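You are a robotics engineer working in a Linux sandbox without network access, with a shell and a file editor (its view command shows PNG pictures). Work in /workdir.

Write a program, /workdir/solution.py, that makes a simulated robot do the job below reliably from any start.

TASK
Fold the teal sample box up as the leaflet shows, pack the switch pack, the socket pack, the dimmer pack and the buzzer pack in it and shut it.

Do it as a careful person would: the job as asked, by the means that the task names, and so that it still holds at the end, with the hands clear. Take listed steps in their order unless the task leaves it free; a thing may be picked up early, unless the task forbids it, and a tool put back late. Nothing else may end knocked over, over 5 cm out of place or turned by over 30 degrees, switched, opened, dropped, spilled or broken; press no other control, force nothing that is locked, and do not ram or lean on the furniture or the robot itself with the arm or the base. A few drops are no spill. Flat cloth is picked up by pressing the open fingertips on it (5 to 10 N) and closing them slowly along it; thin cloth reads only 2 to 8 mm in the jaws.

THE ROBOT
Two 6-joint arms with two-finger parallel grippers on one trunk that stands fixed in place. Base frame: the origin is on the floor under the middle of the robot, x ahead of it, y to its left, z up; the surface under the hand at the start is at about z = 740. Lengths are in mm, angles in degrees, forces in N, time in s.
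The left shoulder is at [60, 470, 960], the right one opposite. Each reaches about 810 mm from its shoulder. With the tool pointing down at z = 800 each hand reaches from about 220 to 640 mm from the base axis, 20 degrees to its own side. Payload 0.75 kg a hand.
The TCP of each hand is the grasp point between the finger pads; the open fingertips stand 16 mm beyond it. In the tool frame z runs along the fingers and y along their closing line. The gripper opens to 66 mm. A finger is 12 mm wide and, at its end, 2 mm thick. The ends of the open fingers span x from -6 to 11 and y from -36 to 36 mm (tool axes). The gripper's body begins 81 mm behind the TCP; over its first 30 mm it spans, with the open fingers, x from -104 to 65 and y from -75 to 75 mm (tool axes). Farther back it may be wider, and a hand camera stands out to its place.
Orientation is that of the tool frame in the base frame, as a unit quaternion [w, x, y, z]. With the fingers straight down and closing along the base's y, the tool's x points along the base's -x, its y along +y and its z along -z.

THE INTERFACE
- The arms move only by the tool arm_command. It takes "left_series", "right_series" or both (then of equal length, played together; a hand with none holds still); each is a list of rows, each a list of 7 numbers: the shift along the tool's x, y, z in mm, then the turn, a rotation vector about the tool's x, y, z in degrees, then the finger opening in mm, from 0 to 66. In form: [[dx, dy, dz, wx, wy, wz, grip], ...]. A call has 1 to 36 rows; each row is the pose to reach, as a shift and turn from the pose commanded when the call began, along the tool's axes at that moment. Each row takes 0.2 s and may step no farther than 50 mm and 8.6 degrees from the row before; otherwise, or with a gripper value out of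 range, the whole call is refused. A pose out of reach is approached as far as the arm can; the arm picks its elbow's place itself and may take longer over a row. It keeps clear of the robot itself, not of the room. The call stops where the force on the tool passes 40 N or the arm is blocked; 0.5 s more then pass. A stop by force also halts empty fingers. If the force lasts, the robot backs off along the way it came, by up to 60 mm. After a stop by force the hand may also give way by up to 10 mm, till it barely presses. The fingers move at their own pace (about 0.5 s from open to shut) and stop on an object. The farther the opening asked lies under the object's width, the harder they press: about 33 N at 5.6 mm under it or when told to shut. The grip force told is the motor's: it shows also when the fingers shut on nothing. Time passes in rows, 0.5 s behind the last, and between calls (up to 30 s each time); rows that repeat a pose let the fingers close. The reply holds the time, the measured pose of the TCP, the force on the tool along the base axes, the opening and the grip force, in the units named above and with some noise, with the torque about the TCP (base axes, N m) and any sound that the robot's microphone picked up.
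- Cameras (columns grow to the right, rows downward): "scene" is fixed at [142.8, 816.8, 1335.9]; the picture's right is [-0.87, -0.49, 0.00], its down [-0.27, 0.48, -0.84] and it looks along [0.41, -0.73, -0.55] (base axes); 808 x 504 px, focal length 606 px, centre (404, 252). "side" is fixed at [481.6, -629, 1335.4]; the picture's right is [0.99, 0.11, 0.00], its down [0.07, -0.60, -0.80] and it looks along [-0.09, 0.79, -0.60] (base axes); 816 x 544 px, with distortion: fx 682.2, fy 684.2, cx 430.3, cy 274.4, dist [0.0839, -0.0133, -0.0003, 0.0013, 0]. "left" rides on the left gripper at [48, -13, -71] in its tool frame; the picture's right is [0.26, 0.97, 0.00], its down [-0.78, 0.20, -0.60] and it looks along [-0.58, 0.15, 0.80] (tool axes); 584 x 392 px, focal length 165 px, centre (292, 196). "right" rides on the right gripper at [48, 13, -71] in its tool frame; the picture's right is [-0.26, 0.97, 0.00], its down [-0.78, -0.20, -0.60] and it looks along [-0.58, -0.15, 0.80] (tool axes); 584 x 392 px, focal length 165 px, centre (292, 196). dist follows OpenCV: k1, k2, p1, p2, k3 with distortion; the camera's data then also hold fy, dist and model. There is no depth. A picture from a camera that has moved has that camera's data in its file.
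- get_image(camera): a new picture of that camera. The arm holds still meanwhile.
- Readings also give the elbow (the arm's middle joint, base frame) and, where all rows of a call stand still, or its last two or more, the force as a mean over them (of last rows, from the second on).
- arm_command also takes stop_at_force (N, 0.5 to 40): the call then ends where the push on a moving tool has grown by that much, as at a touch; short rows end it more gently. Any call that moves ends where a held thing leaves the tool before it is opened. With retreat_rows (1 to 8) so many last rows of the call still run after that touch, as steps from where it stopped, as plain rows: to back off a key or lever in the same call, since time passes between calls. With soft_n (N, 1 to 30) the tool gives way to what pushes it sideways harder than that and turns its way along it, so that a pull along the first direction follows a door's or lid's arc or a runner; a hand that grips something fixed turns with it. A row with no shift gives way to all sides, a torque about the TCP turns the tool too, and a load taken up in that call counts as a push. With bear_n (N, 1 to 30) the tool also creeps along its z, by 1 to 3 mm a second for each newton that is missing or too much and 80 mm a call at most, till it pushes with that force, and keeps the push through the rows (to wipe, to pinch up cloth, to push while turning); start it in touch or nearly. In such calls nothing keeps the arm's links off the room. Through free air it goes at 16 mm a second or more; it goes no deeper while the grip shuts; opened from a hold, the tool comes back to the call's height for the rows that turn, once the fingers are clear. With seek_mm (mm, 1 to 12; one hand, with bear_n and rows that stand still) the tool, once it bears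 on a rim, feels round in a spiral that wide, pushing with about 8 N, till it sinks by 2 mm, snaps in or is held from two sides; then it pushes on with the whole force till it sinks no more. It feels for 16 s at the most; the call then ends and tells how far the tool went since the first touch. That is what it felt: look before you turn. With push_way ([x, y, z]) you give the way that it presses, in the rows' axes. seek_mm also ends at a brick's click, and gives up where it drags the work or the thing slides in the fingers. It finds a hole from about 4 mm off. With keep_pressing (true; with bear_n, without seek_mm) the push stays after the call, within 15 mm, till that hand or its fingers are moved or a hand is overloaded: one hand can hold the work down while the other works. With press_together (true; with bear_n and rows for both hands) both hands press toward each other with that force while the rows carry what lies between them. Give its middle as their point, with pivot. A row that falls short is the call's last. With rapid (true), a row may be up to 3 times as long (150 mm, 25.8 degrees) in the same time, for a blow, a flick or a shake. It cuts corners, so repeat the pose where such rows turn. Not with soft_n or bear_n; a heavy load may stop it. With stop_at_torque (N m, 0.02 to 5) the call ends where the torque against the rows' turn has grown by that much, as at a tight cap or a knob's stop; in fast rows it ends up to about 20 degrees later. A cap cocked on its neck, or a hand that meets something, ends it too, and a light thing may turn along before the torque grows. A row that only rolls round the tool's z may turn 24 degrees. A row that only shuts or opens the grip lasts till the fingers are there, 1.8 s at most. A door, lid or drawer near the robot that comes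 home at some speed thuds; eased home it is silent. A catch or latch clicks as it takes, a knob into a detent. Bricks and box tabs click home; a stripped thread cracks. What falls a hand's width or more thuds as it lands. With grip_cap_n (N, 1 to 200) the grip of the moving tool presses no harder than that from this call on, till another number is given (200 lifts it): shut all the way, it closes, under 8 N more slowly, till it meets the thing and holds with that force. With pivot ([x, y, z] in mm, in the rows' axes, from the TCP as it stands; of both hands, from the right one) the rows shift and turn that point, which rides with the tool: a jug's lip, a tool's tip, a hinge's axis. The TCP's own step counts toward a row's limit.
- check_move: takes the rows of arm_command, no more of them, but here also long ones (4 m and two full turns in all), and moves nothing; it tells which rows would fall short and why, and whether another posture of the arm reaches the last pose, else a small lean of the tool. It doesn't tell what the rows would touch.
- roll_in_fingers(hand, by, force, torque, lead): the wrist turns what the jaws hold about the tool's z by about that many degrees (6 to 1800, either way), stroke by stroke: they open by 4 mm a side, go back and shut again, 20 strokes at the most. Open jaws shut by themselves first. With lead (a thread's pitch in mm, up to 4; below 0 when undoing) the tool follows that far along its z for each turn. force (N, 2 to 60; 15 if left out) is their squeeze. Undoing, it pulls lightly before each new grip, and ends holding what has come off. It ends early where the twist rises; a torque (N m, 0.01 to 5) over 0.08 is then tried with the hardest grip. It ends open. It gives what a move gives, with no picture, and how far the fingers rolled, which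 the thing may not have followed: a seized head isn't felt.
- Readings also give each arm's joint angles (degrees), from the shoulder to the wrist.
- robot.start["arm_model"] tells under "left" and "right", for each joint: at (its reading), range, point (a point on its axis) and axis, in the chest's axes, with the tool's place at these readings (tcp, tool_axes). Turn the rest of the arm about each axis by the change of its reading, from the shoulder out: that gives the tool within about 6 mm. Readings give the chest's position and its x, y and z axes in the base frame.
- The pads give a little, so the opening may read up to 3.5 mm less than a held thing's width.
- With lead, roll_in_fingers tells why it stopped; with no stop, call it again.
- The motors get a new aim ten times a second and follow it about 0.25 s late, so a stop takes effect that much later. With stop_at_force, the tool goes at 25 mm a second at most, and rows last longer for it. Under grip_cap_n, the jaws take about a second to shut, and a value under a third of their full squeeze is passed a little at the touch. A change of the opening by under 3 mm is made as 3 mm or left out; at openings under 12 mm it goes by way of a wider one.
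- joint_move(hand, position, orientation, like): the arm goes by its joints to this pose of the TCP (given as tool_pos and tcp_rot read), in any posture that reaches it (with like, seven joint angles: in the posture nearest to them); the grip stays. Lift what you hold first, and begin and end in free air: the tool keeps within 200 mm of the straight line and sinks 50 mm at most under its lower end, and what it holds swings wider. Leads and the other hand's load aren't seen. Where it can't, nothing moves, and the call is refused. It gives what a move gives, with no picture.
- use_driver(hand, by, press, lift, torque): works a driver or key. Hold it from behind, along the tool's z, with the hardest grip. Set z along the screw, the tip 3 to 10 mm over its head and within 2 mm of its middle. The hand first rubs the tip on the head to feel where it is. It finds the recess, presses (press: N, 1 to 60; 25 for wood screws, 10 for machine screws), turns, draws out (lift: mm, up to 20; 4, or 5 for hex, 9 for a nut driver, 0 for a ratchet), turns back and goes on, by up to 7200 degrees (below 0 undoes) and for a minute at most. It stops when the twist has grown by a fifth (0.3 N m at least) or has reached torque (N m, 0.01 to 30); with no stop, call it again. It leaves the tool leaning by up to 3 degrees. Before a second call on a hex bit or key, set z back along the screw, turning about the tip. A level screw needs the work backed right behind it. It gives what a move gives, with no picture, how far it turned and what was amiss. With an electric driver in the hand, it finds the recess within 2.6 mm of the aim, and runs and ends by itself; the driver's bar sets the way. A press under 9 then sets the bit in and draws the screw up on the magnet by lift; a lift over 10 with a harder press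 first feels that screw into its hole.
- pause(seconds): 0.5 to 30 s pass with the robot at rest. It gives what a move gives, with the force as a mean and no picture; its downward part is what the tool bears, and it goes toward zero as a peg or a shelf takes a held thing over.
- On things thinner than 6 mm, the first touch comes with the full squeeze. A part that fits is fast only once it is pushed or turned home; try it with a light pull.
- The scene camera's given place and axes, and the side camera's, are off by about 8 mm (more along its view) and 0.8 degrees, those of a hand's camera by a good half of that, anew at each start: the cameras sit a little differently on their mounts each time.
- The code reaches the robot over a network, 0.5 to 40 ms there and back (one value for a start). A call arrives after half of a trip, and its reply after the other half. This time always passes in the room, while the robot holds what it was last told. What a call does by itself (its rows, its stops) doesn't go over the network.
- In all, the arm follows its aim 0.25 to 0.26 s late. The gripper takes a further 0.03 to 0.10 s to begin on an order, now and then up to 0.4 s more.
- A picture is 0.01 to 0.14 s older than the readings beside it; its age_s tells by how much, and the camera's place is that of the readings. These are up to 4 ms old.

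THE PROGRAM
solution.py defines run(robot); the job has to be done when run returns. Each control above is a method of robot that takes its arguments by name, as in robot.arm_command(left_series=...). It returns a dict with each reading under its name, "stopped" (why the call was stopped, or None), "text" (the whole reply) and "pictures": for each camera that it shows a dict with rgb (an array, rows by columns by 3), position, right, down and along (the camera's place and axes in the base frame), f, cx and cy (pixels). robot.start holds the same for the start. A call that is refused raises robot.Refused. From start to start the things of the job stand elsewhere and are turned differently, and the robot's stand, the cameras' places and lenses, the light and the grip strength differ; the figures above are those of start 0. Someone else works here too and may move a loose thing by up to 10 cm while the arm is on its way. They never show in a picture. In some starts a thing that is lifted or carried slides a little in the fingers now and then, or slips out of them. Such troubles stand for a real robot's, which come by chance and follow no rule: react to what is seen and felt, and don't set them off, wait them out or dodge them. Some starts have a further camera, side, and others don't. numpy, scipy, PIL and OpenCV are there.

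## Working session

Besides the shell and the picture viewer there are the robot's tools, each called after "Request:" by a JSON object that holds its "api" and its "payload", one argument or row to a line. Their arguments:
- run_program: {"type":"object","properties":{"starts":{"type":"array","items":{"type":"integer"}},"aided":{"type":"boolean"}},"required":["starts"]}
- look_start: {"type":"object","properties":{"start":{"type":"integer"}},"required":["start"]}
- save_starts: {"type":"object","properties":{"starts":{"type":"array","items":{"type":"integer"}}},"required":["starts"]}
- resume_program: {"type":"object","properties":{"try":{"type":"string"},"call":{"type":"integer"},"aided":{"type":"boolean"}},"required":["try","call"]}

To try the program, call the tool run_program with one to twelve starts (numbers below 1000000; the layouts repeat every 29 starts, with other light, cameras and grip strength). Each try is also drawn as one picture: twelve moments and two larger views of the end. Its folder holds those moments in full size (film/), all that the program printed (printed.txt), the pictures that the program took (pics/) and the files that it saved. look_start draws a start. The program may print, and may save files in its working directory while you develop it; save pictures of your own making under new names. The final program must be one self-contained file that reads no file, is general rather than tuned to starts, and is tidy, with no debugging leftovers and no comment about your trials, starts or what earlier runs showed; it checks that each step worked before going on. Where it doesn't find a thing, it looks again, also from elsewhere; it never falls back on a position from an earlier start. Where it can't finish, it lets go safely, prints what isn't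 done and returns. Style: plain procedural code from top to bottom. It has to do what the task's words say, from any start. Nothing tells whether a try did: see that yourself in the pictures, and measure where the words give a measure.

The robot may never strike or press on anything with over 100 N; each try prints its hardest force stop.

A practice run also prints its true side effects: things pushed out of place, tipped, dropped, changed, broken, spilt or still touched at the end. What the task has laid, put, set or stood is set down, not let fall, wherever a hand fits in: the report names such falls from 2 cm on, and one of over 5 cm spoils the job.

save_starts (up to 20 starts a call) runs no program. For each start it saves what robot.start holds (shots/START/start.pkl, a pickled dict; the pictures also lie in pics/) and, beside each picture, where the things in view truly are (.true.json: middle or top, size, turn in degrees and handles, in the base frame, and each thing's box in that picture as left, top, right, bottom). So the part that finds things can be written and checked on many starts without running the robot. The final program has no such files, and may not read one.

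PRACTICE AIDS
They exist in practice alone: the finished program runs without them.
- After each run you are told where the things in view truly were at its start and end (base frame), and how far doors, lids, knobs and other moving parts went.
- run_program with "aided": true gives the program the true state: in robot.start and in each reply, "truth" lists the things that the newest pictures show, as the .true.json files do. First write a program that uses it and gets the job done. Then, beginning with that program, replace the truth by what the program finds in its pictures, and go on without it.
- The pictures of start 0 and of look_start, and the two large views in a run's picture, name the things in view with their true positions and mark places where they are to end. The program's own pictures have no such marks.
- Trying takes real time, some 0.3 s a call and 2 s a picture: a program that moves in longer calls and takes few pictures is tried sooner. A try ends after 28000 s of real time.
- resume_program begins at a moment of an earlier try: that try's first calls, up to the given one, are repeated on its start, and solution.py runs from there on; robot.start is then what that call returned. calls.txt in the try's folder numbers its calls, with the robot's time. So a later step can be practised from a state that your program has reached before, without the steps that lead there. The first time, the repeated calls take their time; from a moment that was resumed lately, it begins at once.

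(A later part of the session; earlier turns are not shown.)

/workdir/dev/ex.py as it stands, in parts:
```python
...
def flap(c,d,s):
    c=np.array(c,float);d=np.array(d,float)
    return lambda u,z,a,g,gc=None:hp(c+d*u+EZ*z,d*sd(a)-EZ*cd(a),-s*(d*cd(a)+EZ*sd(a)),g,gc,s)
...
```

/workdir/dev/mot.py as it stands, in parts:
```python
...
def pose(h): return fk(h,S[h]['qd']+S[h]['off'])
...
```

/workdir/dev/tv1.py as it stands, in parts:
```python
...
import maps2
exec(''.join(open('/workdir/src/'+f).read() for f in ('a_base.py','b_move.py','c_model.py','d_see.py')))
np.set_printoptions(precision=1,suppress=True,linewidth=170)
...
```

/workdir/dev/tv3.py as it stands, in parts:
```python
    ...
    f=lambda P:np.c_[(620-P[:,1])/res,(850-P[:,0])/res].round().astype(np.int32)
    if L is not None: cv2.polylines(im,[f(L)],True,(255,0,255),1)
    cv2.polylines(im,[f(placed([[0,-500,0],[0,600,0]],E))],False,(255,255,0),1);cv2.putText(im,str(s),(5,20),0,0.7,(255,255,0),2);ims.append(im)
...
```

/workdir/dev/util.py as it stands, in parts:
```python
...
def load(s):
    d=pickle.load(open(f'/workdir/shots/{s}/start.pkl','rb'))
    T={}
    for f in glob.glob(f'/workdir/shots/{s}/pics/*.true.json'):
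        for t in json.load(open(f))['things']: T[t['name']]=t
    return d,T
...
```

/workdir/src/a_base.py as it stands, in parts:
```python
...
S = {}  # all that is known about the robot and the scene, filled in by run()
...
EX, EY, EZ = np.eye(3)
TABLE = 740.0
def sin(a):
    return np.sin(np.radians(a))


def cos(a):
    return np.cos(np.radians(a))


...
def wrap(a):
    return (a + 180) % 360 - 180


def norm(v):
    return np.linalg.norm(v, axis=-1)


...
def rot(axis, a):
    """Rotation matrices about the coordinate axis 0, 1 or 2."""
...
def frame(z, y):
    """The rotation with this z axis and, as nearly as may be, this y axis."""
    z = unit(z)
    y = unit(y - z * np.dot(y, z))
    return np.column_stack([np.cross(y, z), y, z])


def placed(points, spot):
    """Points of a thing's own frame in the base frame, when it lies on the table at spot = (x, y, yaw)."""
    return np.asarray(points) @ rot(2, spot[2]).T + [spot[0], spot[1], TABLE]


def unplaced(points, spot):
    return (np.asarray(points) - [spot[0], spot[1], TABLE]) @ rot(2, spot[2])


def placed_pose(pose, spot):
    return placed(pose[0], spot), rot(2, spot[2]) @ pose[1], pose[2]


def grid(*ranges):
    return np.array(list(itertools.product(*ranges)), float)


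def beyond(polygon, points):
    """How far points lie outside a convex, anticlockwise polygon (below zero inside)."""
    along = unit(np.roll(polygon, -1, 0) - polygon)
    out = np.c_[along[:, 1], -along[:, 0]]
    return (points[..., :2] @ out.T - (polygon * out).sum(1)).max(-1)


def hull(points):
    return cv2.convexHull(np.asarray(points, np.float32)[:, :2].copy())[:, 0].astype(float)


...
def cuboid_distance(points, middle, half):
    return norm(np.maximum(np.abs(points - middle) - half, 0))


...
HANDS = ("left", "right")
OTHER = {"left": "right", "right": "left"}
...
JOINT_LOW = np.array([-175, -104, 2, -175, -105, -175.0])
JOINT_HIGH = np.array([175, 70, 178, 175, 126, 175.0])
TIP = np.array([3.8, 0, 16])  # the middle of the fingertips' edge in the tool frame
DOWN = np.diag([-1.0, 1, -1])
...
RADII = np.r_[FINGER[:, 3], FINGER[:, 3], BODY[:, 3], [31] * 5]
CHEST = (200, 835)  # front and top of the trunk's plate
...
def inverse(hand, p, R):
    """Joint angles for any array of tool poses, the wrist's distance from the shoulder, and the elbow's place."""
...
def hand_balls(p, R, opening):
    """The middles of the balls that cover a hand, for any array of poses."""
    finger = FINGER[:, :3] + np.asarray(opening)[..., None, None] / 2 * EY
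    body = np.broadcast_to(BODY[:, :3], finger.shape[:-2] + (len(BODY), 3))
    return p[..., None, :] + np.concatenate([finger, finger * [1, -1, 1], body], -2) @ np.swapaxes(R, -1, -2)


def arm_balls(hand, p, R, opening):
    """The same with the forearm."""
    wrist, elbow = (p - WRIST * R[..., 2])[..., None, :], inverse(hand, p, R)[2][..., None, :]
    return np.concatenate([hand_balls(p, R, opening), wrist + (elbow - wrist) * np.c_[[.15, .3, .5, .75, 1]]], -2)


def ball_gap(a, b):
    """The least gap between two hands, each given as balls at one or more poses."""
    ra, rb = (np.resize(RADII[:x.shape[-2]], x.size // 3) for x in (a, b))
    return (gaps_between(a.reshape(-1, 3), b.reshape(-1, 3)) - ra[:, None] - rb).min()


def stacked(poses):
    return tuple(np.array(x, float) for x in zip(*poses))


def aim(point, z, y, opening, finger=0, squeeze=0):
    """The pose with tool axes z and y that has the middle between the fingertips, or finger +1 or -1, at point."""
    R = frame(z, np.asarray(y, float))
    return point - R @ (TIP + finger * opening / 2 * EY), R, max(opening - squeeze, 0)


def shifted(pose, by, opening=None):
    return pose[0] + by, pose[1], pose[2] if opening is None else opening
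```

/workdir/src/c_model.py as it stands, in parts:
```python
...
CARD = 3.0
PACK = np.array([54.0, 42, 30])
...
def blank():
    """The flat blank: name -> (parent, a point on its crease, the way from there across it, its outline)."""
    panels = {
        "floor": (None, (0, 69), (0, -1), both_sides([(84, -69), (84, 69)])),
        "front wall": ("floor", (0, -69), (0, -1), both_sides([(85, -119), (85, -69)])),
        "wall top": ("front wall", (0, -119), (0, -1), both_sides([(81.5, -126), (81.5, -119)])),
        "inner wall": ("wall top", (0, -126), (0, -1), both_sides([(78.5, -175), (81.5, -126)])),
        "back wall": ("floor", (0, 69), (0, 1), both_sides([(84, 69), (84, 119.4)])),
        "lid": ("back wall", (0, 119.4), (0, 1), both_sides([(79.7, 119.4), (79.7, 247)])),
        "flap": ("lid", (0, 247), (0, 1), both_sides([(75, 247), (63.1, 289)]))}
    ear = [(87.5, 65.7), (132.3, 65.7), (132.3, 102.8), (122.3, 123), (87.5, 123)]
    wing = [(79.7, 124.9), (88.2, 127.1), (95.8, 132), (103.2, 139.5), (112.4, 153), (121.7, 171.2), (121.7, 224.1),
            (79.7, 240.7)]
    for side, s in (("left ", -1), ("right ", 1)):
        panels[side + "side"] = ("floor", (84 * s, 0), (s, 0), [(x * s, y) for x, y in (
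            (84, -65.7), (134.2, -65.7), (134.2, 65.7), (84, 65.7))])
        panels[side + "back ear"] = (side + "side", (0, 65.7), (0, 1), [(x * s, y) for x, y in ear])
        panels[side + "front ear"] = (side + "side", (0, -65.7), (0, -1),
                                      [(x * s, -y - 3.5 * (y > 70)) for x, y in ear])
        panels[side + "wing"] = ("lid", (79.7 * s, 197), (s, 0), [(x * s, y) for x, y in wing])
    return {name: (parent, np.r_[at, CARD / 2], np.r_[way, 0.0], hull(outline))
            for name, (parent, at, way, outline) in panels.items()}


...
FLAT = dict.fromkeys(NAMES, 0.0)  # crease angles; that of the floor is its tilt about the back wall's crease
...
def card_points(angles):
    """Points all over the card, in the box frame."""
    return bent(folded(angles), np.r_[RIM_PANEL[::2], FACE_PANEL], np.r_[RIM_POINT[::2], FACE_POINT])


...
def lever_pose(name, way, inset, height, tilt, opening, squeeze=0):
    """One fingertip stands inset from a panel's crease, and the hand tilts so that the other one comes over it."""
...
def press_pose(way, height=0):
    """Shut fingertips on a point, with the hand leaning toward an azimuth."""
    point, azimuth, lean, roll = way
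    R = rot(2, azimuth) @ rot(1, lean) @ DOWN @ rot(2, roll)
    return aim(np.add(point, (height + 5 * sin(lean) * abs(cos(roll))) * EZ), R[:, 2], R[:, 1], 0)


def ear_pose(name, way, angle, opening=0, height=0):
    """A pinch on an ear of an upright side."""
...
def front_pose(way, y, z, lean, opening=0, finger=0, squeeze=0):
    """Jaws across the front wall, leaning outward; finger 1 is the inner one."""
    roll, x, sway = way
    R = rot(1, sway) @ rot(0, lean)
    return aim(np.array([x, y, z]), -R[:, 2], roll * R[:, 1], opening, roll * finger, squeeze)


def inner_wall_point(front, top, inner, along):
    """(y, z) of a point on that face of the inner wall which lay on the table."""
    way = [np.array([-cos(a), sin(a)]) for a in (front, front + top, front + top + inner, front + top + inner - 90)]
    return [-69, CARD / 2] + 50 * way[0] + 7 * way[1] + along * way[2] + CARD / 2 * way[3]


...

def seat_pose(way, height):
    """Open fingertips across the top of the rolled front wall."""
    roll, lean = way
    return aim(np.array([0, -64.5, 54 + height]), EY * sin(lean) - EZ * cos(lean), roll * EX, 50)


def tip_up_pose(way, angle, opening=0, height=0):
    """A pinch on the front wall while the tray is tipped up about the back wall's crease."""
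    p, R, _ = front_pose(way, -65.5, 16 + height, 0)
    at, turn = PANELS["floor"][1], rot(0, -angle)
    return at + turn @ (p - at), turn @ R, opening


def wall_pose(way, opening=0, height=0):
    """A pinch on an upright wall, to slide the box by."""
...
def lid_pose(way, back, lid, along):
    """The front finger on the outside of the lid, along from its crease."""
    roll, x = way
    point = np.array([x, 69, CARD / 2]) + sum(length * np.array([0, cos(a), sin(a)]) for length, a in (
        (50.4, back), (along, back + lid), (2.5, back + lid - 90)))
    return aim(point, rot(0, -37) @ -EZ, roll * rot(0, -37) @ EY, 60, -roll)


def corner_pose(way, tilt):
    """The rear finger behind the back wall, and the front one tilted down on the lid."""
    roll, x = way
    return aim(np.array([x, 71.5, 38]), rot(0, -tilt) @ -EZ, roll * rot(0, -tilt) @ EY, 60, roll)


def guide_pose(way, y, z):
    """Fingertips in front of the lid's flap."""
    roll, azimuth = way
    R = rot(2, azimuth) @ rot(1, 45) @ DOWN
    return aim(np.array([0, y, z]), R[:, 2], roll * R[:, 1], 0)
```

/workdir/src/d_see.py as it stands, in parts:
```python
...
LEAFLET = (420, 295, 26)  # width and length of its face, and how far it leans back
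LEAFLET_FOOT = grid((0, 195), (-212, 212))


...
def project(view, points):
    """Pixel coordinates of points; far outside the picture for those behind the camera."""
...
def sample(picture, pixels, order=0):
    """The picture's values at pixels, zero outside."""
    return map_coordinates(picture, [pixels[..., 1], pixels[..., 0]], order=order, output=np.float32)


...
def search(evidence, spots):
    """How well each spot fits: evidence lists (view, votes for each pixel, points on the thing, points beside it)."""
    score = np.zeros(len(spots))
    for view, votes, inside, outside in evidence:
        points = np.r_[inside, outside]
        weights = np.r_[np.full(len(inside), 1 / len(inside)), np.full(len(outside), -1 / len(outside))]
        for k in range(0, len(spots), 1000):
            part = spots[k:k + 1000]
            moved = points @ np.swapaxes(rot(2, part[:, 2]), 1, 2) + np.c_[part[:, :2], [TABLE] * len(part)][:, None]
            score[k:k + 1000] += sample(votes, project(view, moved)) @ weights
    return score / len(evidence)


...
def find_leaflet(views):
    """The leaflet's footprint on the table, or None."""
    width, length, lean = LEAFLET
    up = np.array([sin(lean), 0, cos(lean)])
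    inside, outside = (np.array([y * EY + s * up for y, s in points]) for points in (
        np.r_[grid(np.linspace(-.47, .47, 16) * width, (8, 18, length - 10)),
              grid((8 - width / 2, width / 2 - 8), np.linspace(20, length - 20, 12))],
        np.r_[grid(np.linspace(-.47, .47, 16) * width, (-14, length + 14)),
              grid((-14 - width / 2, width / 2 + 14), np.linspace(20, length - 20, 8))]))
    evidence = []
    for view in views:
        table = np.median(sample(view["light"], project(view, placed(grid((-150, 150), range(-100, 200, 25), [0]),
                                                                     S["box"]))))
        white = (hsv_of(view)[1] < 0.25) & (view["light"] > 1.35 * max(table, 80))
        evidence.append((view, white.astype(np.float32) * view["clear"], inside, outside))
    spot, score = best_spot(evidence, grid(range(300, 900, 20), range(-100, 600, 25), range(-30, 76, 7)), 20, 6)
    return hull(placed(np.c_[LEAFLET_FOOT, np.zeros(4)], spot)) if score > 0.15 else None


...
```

```bash
cd /workdir/src; python3 - <<'E'
s=open('a_base.py').read()
old=s[s.index('def placed(points'):s.index('def unplaced(')]
s=s.replace(old,'''def placed(points, spot):
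    """Points of a thing's own frame in the base frame, when it lies on the table at spot = (x, y, yaw)."""
    return np.asarray(points) @ rot(2, spot[2]).T + [spot[0], spot[1], TABLE]


def placed_at_each(points, spots):
    return points @ np.swapaxes(rot(2, spots[:, 2]), 1, 2) + (spots * [1, 1, 0] + TABLE * EZ)[:, None]


''')
old=s[s.index('def aim('):s.index('def shifted(')]
s=s.replace(old,'''def aim(point, z, y, opening, finger=0, squeeze=0):
    """The pose with tool axes z and y that has the middle between the fingertips, or finger +1 or -1, at point."""
    R = frame(z, np.asarray(y, float))
    return point - R @ (TIP + finger * opening / 2 * EY), R, max(opening - squeeze, 0)


def on_corner(pose):
    """The same with the lower corner of the fingertips at that point."""
    across = pose[1][:, 0]
    return shifted(pose, across * np.clip(across[2] * 30, -5, 5))


''')
open('a_base.py','w').write(s)
s=open('d_see.py').read()
old=s[s.index('            part = spots[k:k + 1000]'):s.index('    return score / len(evidence)')]
s=s.replace(old,'''            score[k:k + 1000] += sample(votes, project(view, placed_at_each(points, spots[k:k + 1000]))) @ weights
''')
open('d_see.py','w').write(s)
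s=open('c_model.py').read()
s=s.replace('''    return aim(np.add(point, (height + 5 * sin(lean) * abs(cos(roll))) * EZ), R[:, 2], R[:, 1], 0)''','''    return on_corner(aim(np.add(point, height * EZ), R[:, 2], R[:, 1], 0))''')
old=s[s.index('def inner_wall_point('):s.index('def seat_pose(')]
s=s.replace(old,'''# The inner fingertip's way (y, z) over the front wall, the hand's lean, and y of the outer fingertip.
ROLL = [(-62, 86, 32, -95), (-50, 80, 35, -85), (-42, 73, 35, -79), (-37, 65, 33, -76), (-34, 56, 29, -74),
        (-33, 47, 23, -73), (-35, 38, 15, -73), (-40, 29, 8, -72), (-48, 23, 3, -72), (-57, 21, 0, -71)]


def roll_pose(way, y, z, lean, outer, squeeze=0):
    """The inner finger bears on the inner wall and the outer one backs the front wall."""
    return front_pose(way, y, z, lean, (y - outer) / cos(lean), 1, squeeze)


''')
old=s[s.index('def guide_pose('):]
s=s.replace(old,'''def guide_pose(way, y, z):
    """The helping hand's fingertips, from the front: on top of the front wall, or before the lid's flap."""
    roll, azimuth = way
    R = rot(2, azimuth) @ rot(1, 45) @ DOWN
    return aim(np.array([0, y, z]), R[:, 2], roll * R[:, 1], 24 * (azimuth == -90))


def pack_pose(way, height=0, opening=66):
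    """A grip on a pack, in the pack's frame; turn 0 and 180 take it by its length."""
    turn, lean = way
    R = rot(2, turn + 90) @ rot(1, lean) @ DOWN
    return aim((height + 12) * EZ + 8 * sin(lean) * (rot(2, turn + 90) @ -EX), R[:, 2], R[:, 1], opening)


''')
open('c_model.py','w').write(s)
E
cat > e_plan.py <<'E'
# ---------------------------------------------------------------- choosing hands, grips and places

ROOMY, ENOUGH = 9, 3  # the room wanted when a place is chosen, and that needed to go ahead
LENGTH = {"left side": 50.2, "right side": 50.2, "inner wall": 49, "left wing": 42, "right wing": 42, "flap": 42}
SIDES = ["left side", "right side"]
EARS = ["left front ear", "right front ear", "left back ear", "right back ear"]
LID_PARTS = ["left wing", "right wing", "flap"]
BOX_SPOTS = grid(range(320, 501, 15), range(40, 301, 20), range(-30, 61, 15))


def leaflet_distance(points):
    """The distance from the leaflet, whose face leans back."""
    if S["leaflet"] is None:
        return np.full(points.shape[:-1], 999.0)
    return np.maximum(beyond(S["leaflet"], points), unplaced(points, S["leaflet spot"]) @ rot(1, 26) @ -EX)


def pack_distance(points, spot):
    return cuboid_distance(unplaced(points, spot), PACK * EZ / 2, PACK / 2)


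def room(hand, p, R, opening, packs):
    """How much room a hand has at poses, toward its joints' limits, the trunk, the table, the leaflet and packs."""
    q, stretch, _ = inverse(hand, p, R)
    balls = arm_balls(hand, p, R, opening)
    gap = np.hypot(np.maximum(balls[..., 0] - CHEST[0], 0), np.maximum(balls[..., 2] - CHEST[1], 0))
    gap = np.minimum(gap, leaflet_distance(balls))
    gap[..., 8:] = np.minimum(gap[..., 8:], balls[..., 8:, 2] - TABLE + 8)
    for name in packs:
        gap = np.minimum(gap, pack_distance(balls, S["packs"][name]) + ENOUGH)
    joints = 2 * np.minimum(q - JOINT_LOW, JOINT_HIGH - q).min(-1)
    return np.min([(gap - RADII).min(-1), 603 - stretch, stretch - 230, joints, 2 * q[..., 4] - 6], 0), q


def stroke_room(hand, poses, spot, packs):
    """The least room along each of many strokes, given in the frame of a thing at spot."""
    space, q = room(hand, *placed_pose(poses, spot), packs)
    return np.where((np.abs(np.diff(q, axis=-2)) > 170).any((-1, -2)), -99, space.min(-1))


def strokes(ways, poses_of, cost_of=lambda way: 0):
    ways = list(ways)
    return ways, stacked(stacked(poses_of(way)) for way in ways), np.array([cost_of(way) for way in ways], float)


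def presses(points, azimuths, leans):
    """The ways to hold the box down at one of these points, clear of its upright sides."""
    ways = []
    for way in itertools.product(points, azimuths, leans, (0, 90, 180, 270)):
        balls = hand_balls(*press_pose(way))
        balls[:, 0] = np.abs(balls[:, 0])
        if (cuboid_distance(balls, [88, 0, 26], [6, 127, 26]) - RADII[:len(balls)]).min() > 3:
            ways.append(way)
    return strokes(ways, lambda way: [press_pose(way), press_pose(way, 60)], lambda way: way[2] / 10)


@functools.cache
def choices(step):
    """For a step: the working hand's strokes, the helping hand's, and the gaps between the two hands."""
    rolls, helping, together = (1, -1), None, slice(None)
    if step in LENGTH:
        first, deep = 63 - LENGTH[step], LENGTH[step] + 4 if step != "inner wall" else 15
        along = (0, 25, -25, 45, -45) if step in SIDES else (0, 30, -30) if step in ("flap", "inner wall") else (0,)
        working = strokes(itertools.product(rolls, along), lambda way: [
            lever_pose(step, way, inset, height, tilt, opening) for inset, height, tilt, opening in (
                (first, 75, 0, 66), (first, 4, -2, 66), (first, 4, 20, 62), (first, 4, 41, 56),
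                (deep, 4, 30, 35))], lambda way: abs(way[1]) / 10)
    elif step in EARS:
        working = strokes(itertools.product(rolls, (0, 12, 22)), lambda way: [ear_pose(step, way, 0, 36, 60)] + [
            ear_pose(step, way, angle) for angle in range(0, 171, 34)], lambda way: way[1] / 3)
        helping = presses([(x, y, CARD) for x in (-55, 0, 55) for y in (-158, 0, 160)], range(0, 360, 30), (20, 38))
    elif step == "roll":
        working = strokes(itertools.product(rolls, (0, 30, -30), (0, 10, -10, 20, -20, 28, -28)), lambda way: [
            front_pose(way, -190, 6, 28), front_pose(way, -130, 70, 28)] + [
            roll_pose(way, *row) for row in ROLL[::2]] + [front_pose(way, -65.5, 16, 0, 10)],
            lambda way: abs(way[2]) / 3 + abs(way[1]) / 15)
        helping = presses([(x, y, CARD) for x in (-25, 0, 25) for y in (15, 30)], range(45, 136, 15), (25, 33))
        together = slice(0, 5)
    elif step == "seat":
        working = strokes(itertools.product(rolls, (0, 12, -12)), lambda way: [seat_pose(way, 40), seat_pose(way, 0)],
                          lambda way: abs(way[1]) / 3)
    elif step in ("tip up", "tip down"):
        working = strokes(itertools.product(rolls, (0, 30, -30), (0, 15, -15)), lambda way: [
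            tip_up_pose(way, 0, 34, 60), tip_up_pose(way, 40, 34, 60)] + [
            tip_up_pose(way, angle) for angle in range(0, 97 if step == "tip up" else 49, 16)],
            lambda way: abs(way[2]) / 3 + abs(way[1]) / 15)
    else:
        working = strokes(itertools.product(rolls, (0, 30, -30)), lambda way: [
            lid_pose(way, 22, 0, 110), lid_pose(way, 60, 0, 110), lid_pose(way, 90, 0, 110),
            lid_pose(way, 90, 30, 82), corner_pose(way, 37), corner_pose(way, 10)], lambda way: abs(way[1]) / 15)
        helping = strokes(itertools.product(rolls, (-90, -105, -75, -120, -60)), lambda way: [
            guide_pose(way, -105, 80), guide_pose(way, -52, 78), guide_pose(way, -55, 58)],
            lambda way: abs(way[1] + 90) / 6)
        together = slice(0, 5)
    if helping is None:
        return working, None, None, None
    gaps = [[ball_gap(a[together], b) for b in hand_balls(*helping[1])] for a in hand_balls(*working[1])]
    return working, helping, np.array(gaps), together


def best_way(step, spot, packs, least=ENOUGH):
    """(score, room, hand, its way, the other hand's way) for a step with the box at spot, or None."""
    working, helping, gaps, together = choices(step)
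    found = []
    for hand in HANDS:
        space = stroke_room(hand, working[1], spot, packs)[:, None]
        if space.max() < least:
            continue
        cost = working[2][:, None]
        if helping:
            space = np.minimum(np.minimum(space, gaps + 6), stroke_room(OTHER[hand], helping[1], spot, packs))
            cost = cost + helping[2] - 5 * np.array([S["holding"] == (OTHER[hand], way) for way in helping[0]])
        score = np.where(space >= least, np.minimum(space, 20) - cost, -np.inf)
        for i, j in zip(*np.unravel_index(np.argsort(-score, None)[:12], score.shape)):
            if space[i, j] < least:
                break
            if helping:
                arms = [arm_balls(h, *placed_pose([x[k] for x in poses], spot))
                        for h, poses, k in ((hand, working[1], i), (OTHER[hand], helping[1], j))]
                if ball_gap(arms[0][together], arms[1]) + 6 < least:
                    continue
            found.append((score[i, j], space[i, j], hand, working[0][i], helping[0][j] if helping else None))
            break
    return max(found, key=lambda f: f[0], default=None)


def between(a, b):
    count = int(max(norm((b - a)[:2]) / 20, abs(b[2] - a[2]) / 6)) + 1
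    return np.linspace(a, b, count + 1)


def box_room(spots):
    """For each spot: how well the box is borne by the table and clear of trunk and leaflet, and of each pack."""
    points = card_points(S["angles"])
    card, upright = placed_at_each(points, spots), points[:, 2] > 12
    floor = placed_at_each(grid((-70, 70), (-60, 60), [0]), spots)
    space = np.min([unplaced(floor, S["edge"])[..., 0].min(1), leaflet_distance(card).min(1) - 8,
                    (card[..., 0] - np.where(upright, CHEST[0] + 10, 110)).min(1)], 0)
    return space, {name: pack_distance(card, spot).min(1) for name, spot in S["packs"].items()}


def wall_grip(spots):
    """The best (hand, way) to slide the box along these spots by a wall, or None."""
    walls = ["front wall"] if S["angles"]["front wall"] > 80 else [name for name in SIDES if S["angles"][name] > 65]
    found = []
    for hand, way in itertools.product(HANDS, itertools.product(walls, (0, 25, -25), (1, -1), (0, 20, -20))):
        poses = [placed_pose(wall_pose(way, 36, 60), spots[0])] + [placed_pose(wall_pose(way), s) for s in spots]
        space = stroke_room(hand, stacked(poses + [placed_pose(wall_pose(way, 36, 60), spots[-1])]), (0, 0, 0), ())
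        if space >= ENOUGH:
            found.append((min(space, 20) - abs(way[1]) / 10 - abs(way[3]) / 4, hand, way))
    return max(found)[1:] if found else None


def route_to(goal):
    """(packs in the way, legs) for sliding the box to the goal, each leg a list of spots; None if there is no way."""
    here = np.array(S["box"], float)
    least = min(box_room(here[None])[0][0], 0) - 3
    turns = sorted({wrap(goal[2] - here[2]), wrap(goal[2] - here[2]) - 360 * np.sign(wrap(goal[2] - here[2]))}, key=abs)
    found = []
    for turn in turns[:1 + (abs(turns[0]) > 120)]:
        end = np.r_[goal[:2], here[2] + turn]
        for via in [None, *grid((0, -60, 60), (0, 80, -80), (0, -turn / 2, turn / 2))[1:]]:
            stops = [here, end] if via is None else [here, (here + end) / 2 + via, end]
            legs = [between(a, b) for a, b in zip(stops, stops[1:])]
            space, gaps = box_room(np.concatenate(legs)[1:])
            if space.min() > least:
                struck = [name for name, gap in gaps.items() if gap.min() < 10]
                found.append((len(struck) + 0.4 * len(legs), struck, legs))
                if not struck:
                    break
    for _, struck, legs in sorted(found, key=lambda f: f[0])[:6]:
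        if all(wall_grip(leg) for leg in legs):
            return struck, legs
    return None


def roomy_steps(steps, spot):
    """How many of the steps in a row have plenty of room with the box at spot, and how much the tightest has."""
    rooms = []
    for step in steps:
        key = (step, *np.round(spot))
        if key not in S["rooms"]:
            way = best_way(step, spot, (), ROOMY)
            S["rooms"][key] = way and way[0]
        under = {"left wing": [-60, 197, 0], "right wing": [60, 197, 0], "flap": [0, 235, 0], "left side": [-80, 0, 0],
                 "inner wall": [0, -120, 0], "tip up": [0, 200, 0]}.get(step, [0, 0, 0])
        if S["rooms"][key] is None or unplaced(placed(under, spot), S["edge"])[0] < 8:
            break
        rooms.append(S["rooms"][key])
    return len(rooms), np.mean(rooms or [0])


def better_spot(steps):
    """The packs to move aside and the legs that take the box to a good place for the next steps, or None."""
    space, gaps = box_room(BOX_SPOTS)
    crowd = sum(np.clip((30 - gap) / 20, 0, 1) for gap in gaps.values())
    cost = 7 * crowd + norm((BOX_SPOTS - S["box"])[:, :2]) / 60 + np.abs(wrap(BOX_SPOTS[:, 2] - S["box"][2])) / 30
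    ranked = []
    for spot, price in sorted(zip(BOX_SPOTS[space > 0], cost[space > 0]), key=lambda pair: pair[1]):
        if len(ranked) > 5 and 4 * len(steps) + 20 - price < ranked[5][0]:
            break
        count, score = roomy_steps(steps, spot)
        if count:
            ranked = sorted(ranked + [(4 * count + 8 * (count == len(steps)) + 0.6 * score - price, spot)],
                            key=lambda pair: -pair[0])
    for _, spot in ranked[:12]:
        route = route_to(spot)
        if route:
            return route
    return None


E
python3 - <<'E'
s=open('/workdir/src/d_see.py').read()
s=s.replace('''    """The leaflet's footprint on the table, or None."""''','''    """The spot in the middle of the leaflet's front foot, with x pointing behind it; or None."""''')
s=s.replace('''    return hull(placed(np.c_[LEAFLET_FOOT, np.zeros(4)], spot)) if score > 0.15 else None''','''    return spot if score > 0.15 else None''')
s=s.replace('''LEAFLET_FOOT = grid((0, 195), (-212, 212))\n''','')
open('/workdir/src/d_see.py','w').write(s)
s=open('/workdir/src/e_plan.py').read()
s=s.replace('''    return np.maximum(beyond(S["leaflet"], points), unplaced(points, S["leaflet spot"]) @ rot(1, 26) @ -EX)''','''    width, length, lean = LEAFLET
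    own = unplaced(points, S["leaflet"]) @ rot(1, lean)
    return np.max([-own[..., 0], own[..., 0] - 200, np.abs(own[..., 1]) - width / 2, own[..., 2] - length], 0)''')
s=s.replace('''        poses = [placed_pose(wall_pose(way, 36, 60), spots[0])] + [placed_pose(wall_pose(way), s) for s in spots]
        space = stroke_room(hand, stacked(poses + [placed_pose(wall_pose(way, 36, 60), spots[-1])]), (0, 0, 0), ())''','''        above, pinch = wall_pose(way, 36, 60), wall_pose(way)
        poses = [placed_pose(above, spots[0]), *(placed_pose(pinch, s) for s in spots), placed_pose(above, spots[-1])]
        space = stroke_room(hand, stacked(poses), None, ())''')
s=s.replace('''given in the frame of a thing at spot."""
    space, q = room(hand, *placed_pose(poses, spot), packs)''','''given in the frame of a thing at spot or else of the base."""
    space, q = room(hand, *(poses if spot is None else placed_pose(poses, spot)), packs)''')
open('/workdir/src/e_plan.py','w').write(s)
E
cd ../dev; sed -i "s/if L is not None: cv2.polylines(im,\[f(L)\]/if L is not None: cv2.polylines(im,[f(placed([[0,210,0],[0,-210,0]],L))]/" tv3.py; python3 tv3.py >/dev/null; cat > ../src/study.py <<'E'
import sys,time,pickle
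exec(''.join(open('/workdir/src/'+f).read() for f in ('a_base.py','b_move.py','c_model.py','d_see.py','e_plan.py')))
np.set_printoptions(precision=0,suppress=True)
Ls=pickle.load(open('/workdir/tmp/layouts.pkl','rb'))
steps=SIDES+EARS+['inner wall','roll','seat','tip up']+LID_PARTS+['lid']
for s in map(int,sys.argv[1:] or range(29)):
    b,P,L,E=Ls[s];S.update(box=b,packs=dict(P),leaflet=L,edge=E,angles=dict(FLAT),rooms={},holding=None);t=time.time();out=[]
    todo=list(steps)
    if not best_way(todo[0],b,()): todo[:2]=todo[1::-1]
    while todo:
        st=todo[0];w=best_way(st,S['box'],())
        need=todo[:1] if st!='tip up' else todo[:4]
        if (roomy_steps(need,S['box'])[0]<len(need)) and any(S['angles'][n] for n in SIDES):
            r=better_spot(todo[:todo.index('seat')+1] if 'seat' in todo else todo)
            if r:
                S['box']=r[1][-1][-1];out.append(f"->{S['box']}L{len(r[1])}p{len(r[0])}")
                for n in r[0]: del S['packs'][n]
                w=best_way(st,S['box'],())
            else: out.append('nospot')
        if w and not best_way(st,S['box'],S['packs']): out.append('P')
        out.append(st.replace('left ','l').replace('right ','r')[:2]+(f'{w[2][0].upper()}{w[1]:.0f}' if w else '!!') if not w or w[1]<ROOMY or st in('roll','lid') else '.')
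        todo.pop(0)
        if st in SIDES+EARS+LID_PARTS: S['angles'][st]=88
        if st=='roll': S['angles'].update({'front wall':90,'wall top':90,'inner wall':90})
    print(s,b,*out,round(time.time()-t))
E
python3 ../src/study.py
```

```text
0 [437. 186. -22.] . . . . . . . ->[410. 160.  30.]L1p0 roR15 . ->[410. 140.   0.]L1p0 . . . . liL37 5
1 [368. 171. -19.] lsL5 . . . . . . ->[320. 120.   0.]L1p0 roR20 . ->[395. 120.   0.]L1p0 . . . . liL46 4
2 [394. 111.  22.] . . . . . . ->[320. 120.   0.]L1p0 . P roR20 . ->[395. 120.   0.]L1p0 . . . . liL46 3
3 [336. 114.  71.] . . . . ->[380.  40.  30.]L1p1 . . . roR19 . ->[350.  60.  15.]L1p0 . ->[485.  40.  45.]L1p0 . . . ->[320.  40.   0.]L1p0 liL11 3
4 [367.  97. -29.] . . ->[380.  80. -30.]L1p0 . . . . . roR20 . ->[365.  40. -15.]L1p0 . . . . liL28 6
5 [436. 237.  -8.] . . . . . . . ->[320. 140.  15.]L1p0 roR22 . ->[395. 140.   0.]L1p0 . . . . liL40 3
6 [391. 158.  -6.] lsL4 . . . . . . ->[350. 140.  15.]L1p0 roR23 . ->[395. 140.   0.]L1p0 . . . . liL40 3
7 [381. 102.  11.] lsL5 . . ->[365. 120.   0.]L1p0 . . . . roR19 . ->[395. 120.   0.]L1p0 . . . . liL46 9
8 [431. 108. -23.] . ->[365. 120.   0.]L1p0 . . . . . . roR19 . ->[395. 120.   0.]L1p0 . . . . liL46 9
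9 [ 494.  318. -182.] . . ->[ 365.  160. -345.]L1p0 . . . . . roR12 . ->[ 395.  140. -360.]L1p0 . . . . liL40 11
10 [442. 204.   2.] . . . . . . . ->[335. 140.  15.]L1p0 roR19 . ->[395. 140.   0.]L1p0 . . . . liL40 3
11 [396. 187. -44.] . . . ->[335. 100. -30.]L1p0 . . . . roR17 . ->[350.  40. -15.]L1p0 . . . . liL25 9
12 [342. 135.   2.] . ->[395. 160.  15.]L1p1 . . . . . . roR13 . ->[395. 160.  -0.]L1p0 . . . . liL34 7
13 [321. 156.  18.] . ->[365. 200.  45.]L1p0 . ->[335. 160.  15.]L1p0 . . ->[380.  40.  30.]L1p2 . . . roR19 . ->[365.  60.  15.]L1p0 . ->[485.  40.  45.]L1p0 . . . ->[425.  40.  15.]L1p0 liL24 6
14 [475. 219.   1.] . . ->[380. 120.  -0.]L1p0 . . . . . roR15 . ->[395. 120.  -0.]L1p0 . . . . liL46 10
15 [428.  32.  33.] . . . ->[365. 140.  15.]L1p0 . . . . roR23 . ->[395. 140.   0.]L1p0 . . . . liL40 10
16 [423. 178.  14.] . . . . . . . ->[320. 120.   0.]L1p0 P roR20 . ->[395. 120.   0.]L1p0 . . . . liL46 4
17 [448. 244.  -8.] . . . . . . . ->[380. 100. -15.]L2p0 roR15 . ->[395. 140.  -0.]L1p0 . . . . liL40 3
18 [389. 192.  12.] . . . . . . . ->[365. 160.  45.]L2p0 P roR22 . ->[395. 140.   0.]L1p0 . . . . liL40 3
19 [374. 140.  16.] lsL6 . . . . . . P roR22 . ->[395. 140.   0.]L1p0 . . . . liL40 1
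20 [501. 175.  15.] . . ->[395. 160.  15.]L1p0 . . . . . P roR13 . ->[395. 160.   0.]L1p0 . . . . liL34 9
21 [407. 179.  -7.] . . . . . . . ->[320. 140.  15.]L1p0 P roR22 . ->[395. 140.   0.]L1p0 . . . . liL40 3
22 [428.  41.  14.] . ->[365. 120.  -0.]L1p0 . . . . . . roR19 . ->[395. 120.  -0.]L1p0 . . . . liL46 10
23 [444. 230. -27.] . . . . . . . ->[395.  60. -15.]L1p1 roR26 . . . . . liL30 2
24 [463. 141. -16.] . ->[365. 120.   0.]L1p0 . . . . . . roR19 . ->[395. 120.   0.]L1p0 . . . . liL46 8
25 [345. 157.  48.] . . ->[380. 100.  30.]L1p0 . . . . ->[335.  60.  30.]L1p0 . roR25 . ->[335.  60.  15.]L1p0 . ->[500.  40.  45.]L1p1 . . . ->[470.  40.  30.]L1p0 liL19 3
26 [510. 190.  -4.] . ->[380. 120.  -0.]L1p1 . . . . . . roR15 . ->[395. 120.  -0.]L1p0 . . . . liL46 7
27 [370. 164.  18.] lsL5 . . . . . . P roR17 . ->[395. 140.   0.]L1p0 . . . . liL40 1
28 [268. 348.  33.] . ->[365. 300.  45.]L1p1 . ->[365. 140.  15.]L1p2 . . . . . roR23 . ->[395.  60.   0.]L1p0 . . . . liL20 4
```

```bash
cd /workdir; ls -la . src dev; wc -l src/*.py
```

```text
.:
total 48
drwxr-xr-x  9 agent agent 4096 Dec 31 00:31 .
drwxr-xr-x 22 root  root  4096 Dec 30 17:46 ..
drwxr-xr-x  2 agent agent 4096 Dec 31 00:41 dev
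drwxr-xr-x  2 agent agent 4096 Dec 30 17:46 pics
drwxr-xr-x 49 agent agent 4096 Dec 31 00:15 runs
drwxr-xr-x 31 agent agent 4096 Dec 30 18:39 shots
-rw-r--r--  1 agent agent  316 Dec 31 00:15 solution.py
drwxr-xr-x  2 agent agent 4096 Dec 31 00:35 src
drwxr-xr-x  3 agent agent 4096 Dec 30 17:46 start0
drwxr-xr-x  2 agent agent 4096 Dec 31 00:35 tmp

dev:
total 120
drwxr-xr-x 2 agent agent  4096 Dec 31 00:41 .
drwxr-xr-x 9 agent agent  4096 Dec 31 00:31 ..
-rw-r--r-- 1 agent agent  7607 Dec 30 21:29 cal.py
-rw-r--r-- 1 agent agent  1292 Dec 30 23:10 crop.py
-rw-r--r-- 1 agent agent  1096 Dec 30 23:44 dry.py
-rw-r--r-- 1 agent agent   600 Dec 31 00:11 e1.py
-rw-r--r-- 1 agent agent 10102 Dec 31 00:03 ex.py
-rw-r--r-- 1 agent agent  1606 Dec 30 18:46 fit1.py
-rw-r--r-- 1 agent agent  1095 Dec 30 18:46 fit2.py
-rw-r--r-- 1 agent agent  1898 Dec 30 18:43 kin.py
-rw-r--r-- 1 agent agent  1839 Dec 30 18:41 lib0.py
-rw-r--r-- 1 agent agent   725 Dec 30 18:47 maps.py
-rw-r--r-- 1 agent agent  1627 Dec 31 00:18 maps2.py
-rwxr-xr-x 1 agent agent   383 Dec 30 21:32 mk.sh
-rw-r--r-- 1 agent agent   982 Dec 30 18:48 mont.py
-rw-r--r-- 1 agent agent  6538 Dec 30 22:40 mot.py
-rw-r--r-- 1 agent agent   994 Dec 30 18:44 plot.py
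-rw-r--r-- 1 agent agent  1639 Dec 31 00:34 tv1.py
-rw-r--r-- 1 agent agent  1291 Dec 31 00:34 tv2.py
-rw-r--r-- 1 agent agent  1535 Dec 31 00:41 tv3.py
-rw-r--r-- 1 agent agent  1139 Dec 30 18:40 util.py
-rw-r--r-- 1 agent agent  4771 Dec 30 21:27 v1.py
-rw-r--r-- 1 agent agent  1590 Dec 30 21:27 v2.py
-rw-r--r-- 1 agent agent  3287 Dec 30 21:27 v3.py
-rw-r--r-- 1 agent agent  2986 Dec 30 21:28 v4.py

src:
total 72
drwxr-xr-x 2 agent agent  4096 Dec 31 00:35 .
drwxr-xr-x 9 agent agent  4096 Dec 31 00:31 ..
-rw-r--r-- 1 agent agent  7297 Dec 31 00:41 a_base.py
-rw-r--r-- 1 agent agent  5313 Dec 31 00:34 b_move.py
-rw-r--r-- 1 agent agent 10382 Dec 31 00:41 c_model.py
-rw-r--r-- 1 agent agent 20461 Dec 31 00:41 d_see.py
-rw-r--r-- 1 agent agent 11512 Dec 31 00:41 e_plan.py
-rw-r--r-- 1 agent agent  1545 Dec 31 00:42 study.py
  211 src/a_base.py
  109 src/b_move.py
  216 src/c_model.py
  359 src/d_see.py
  215 src/e_plan.py
   25 src/study.py
 1135 total
```

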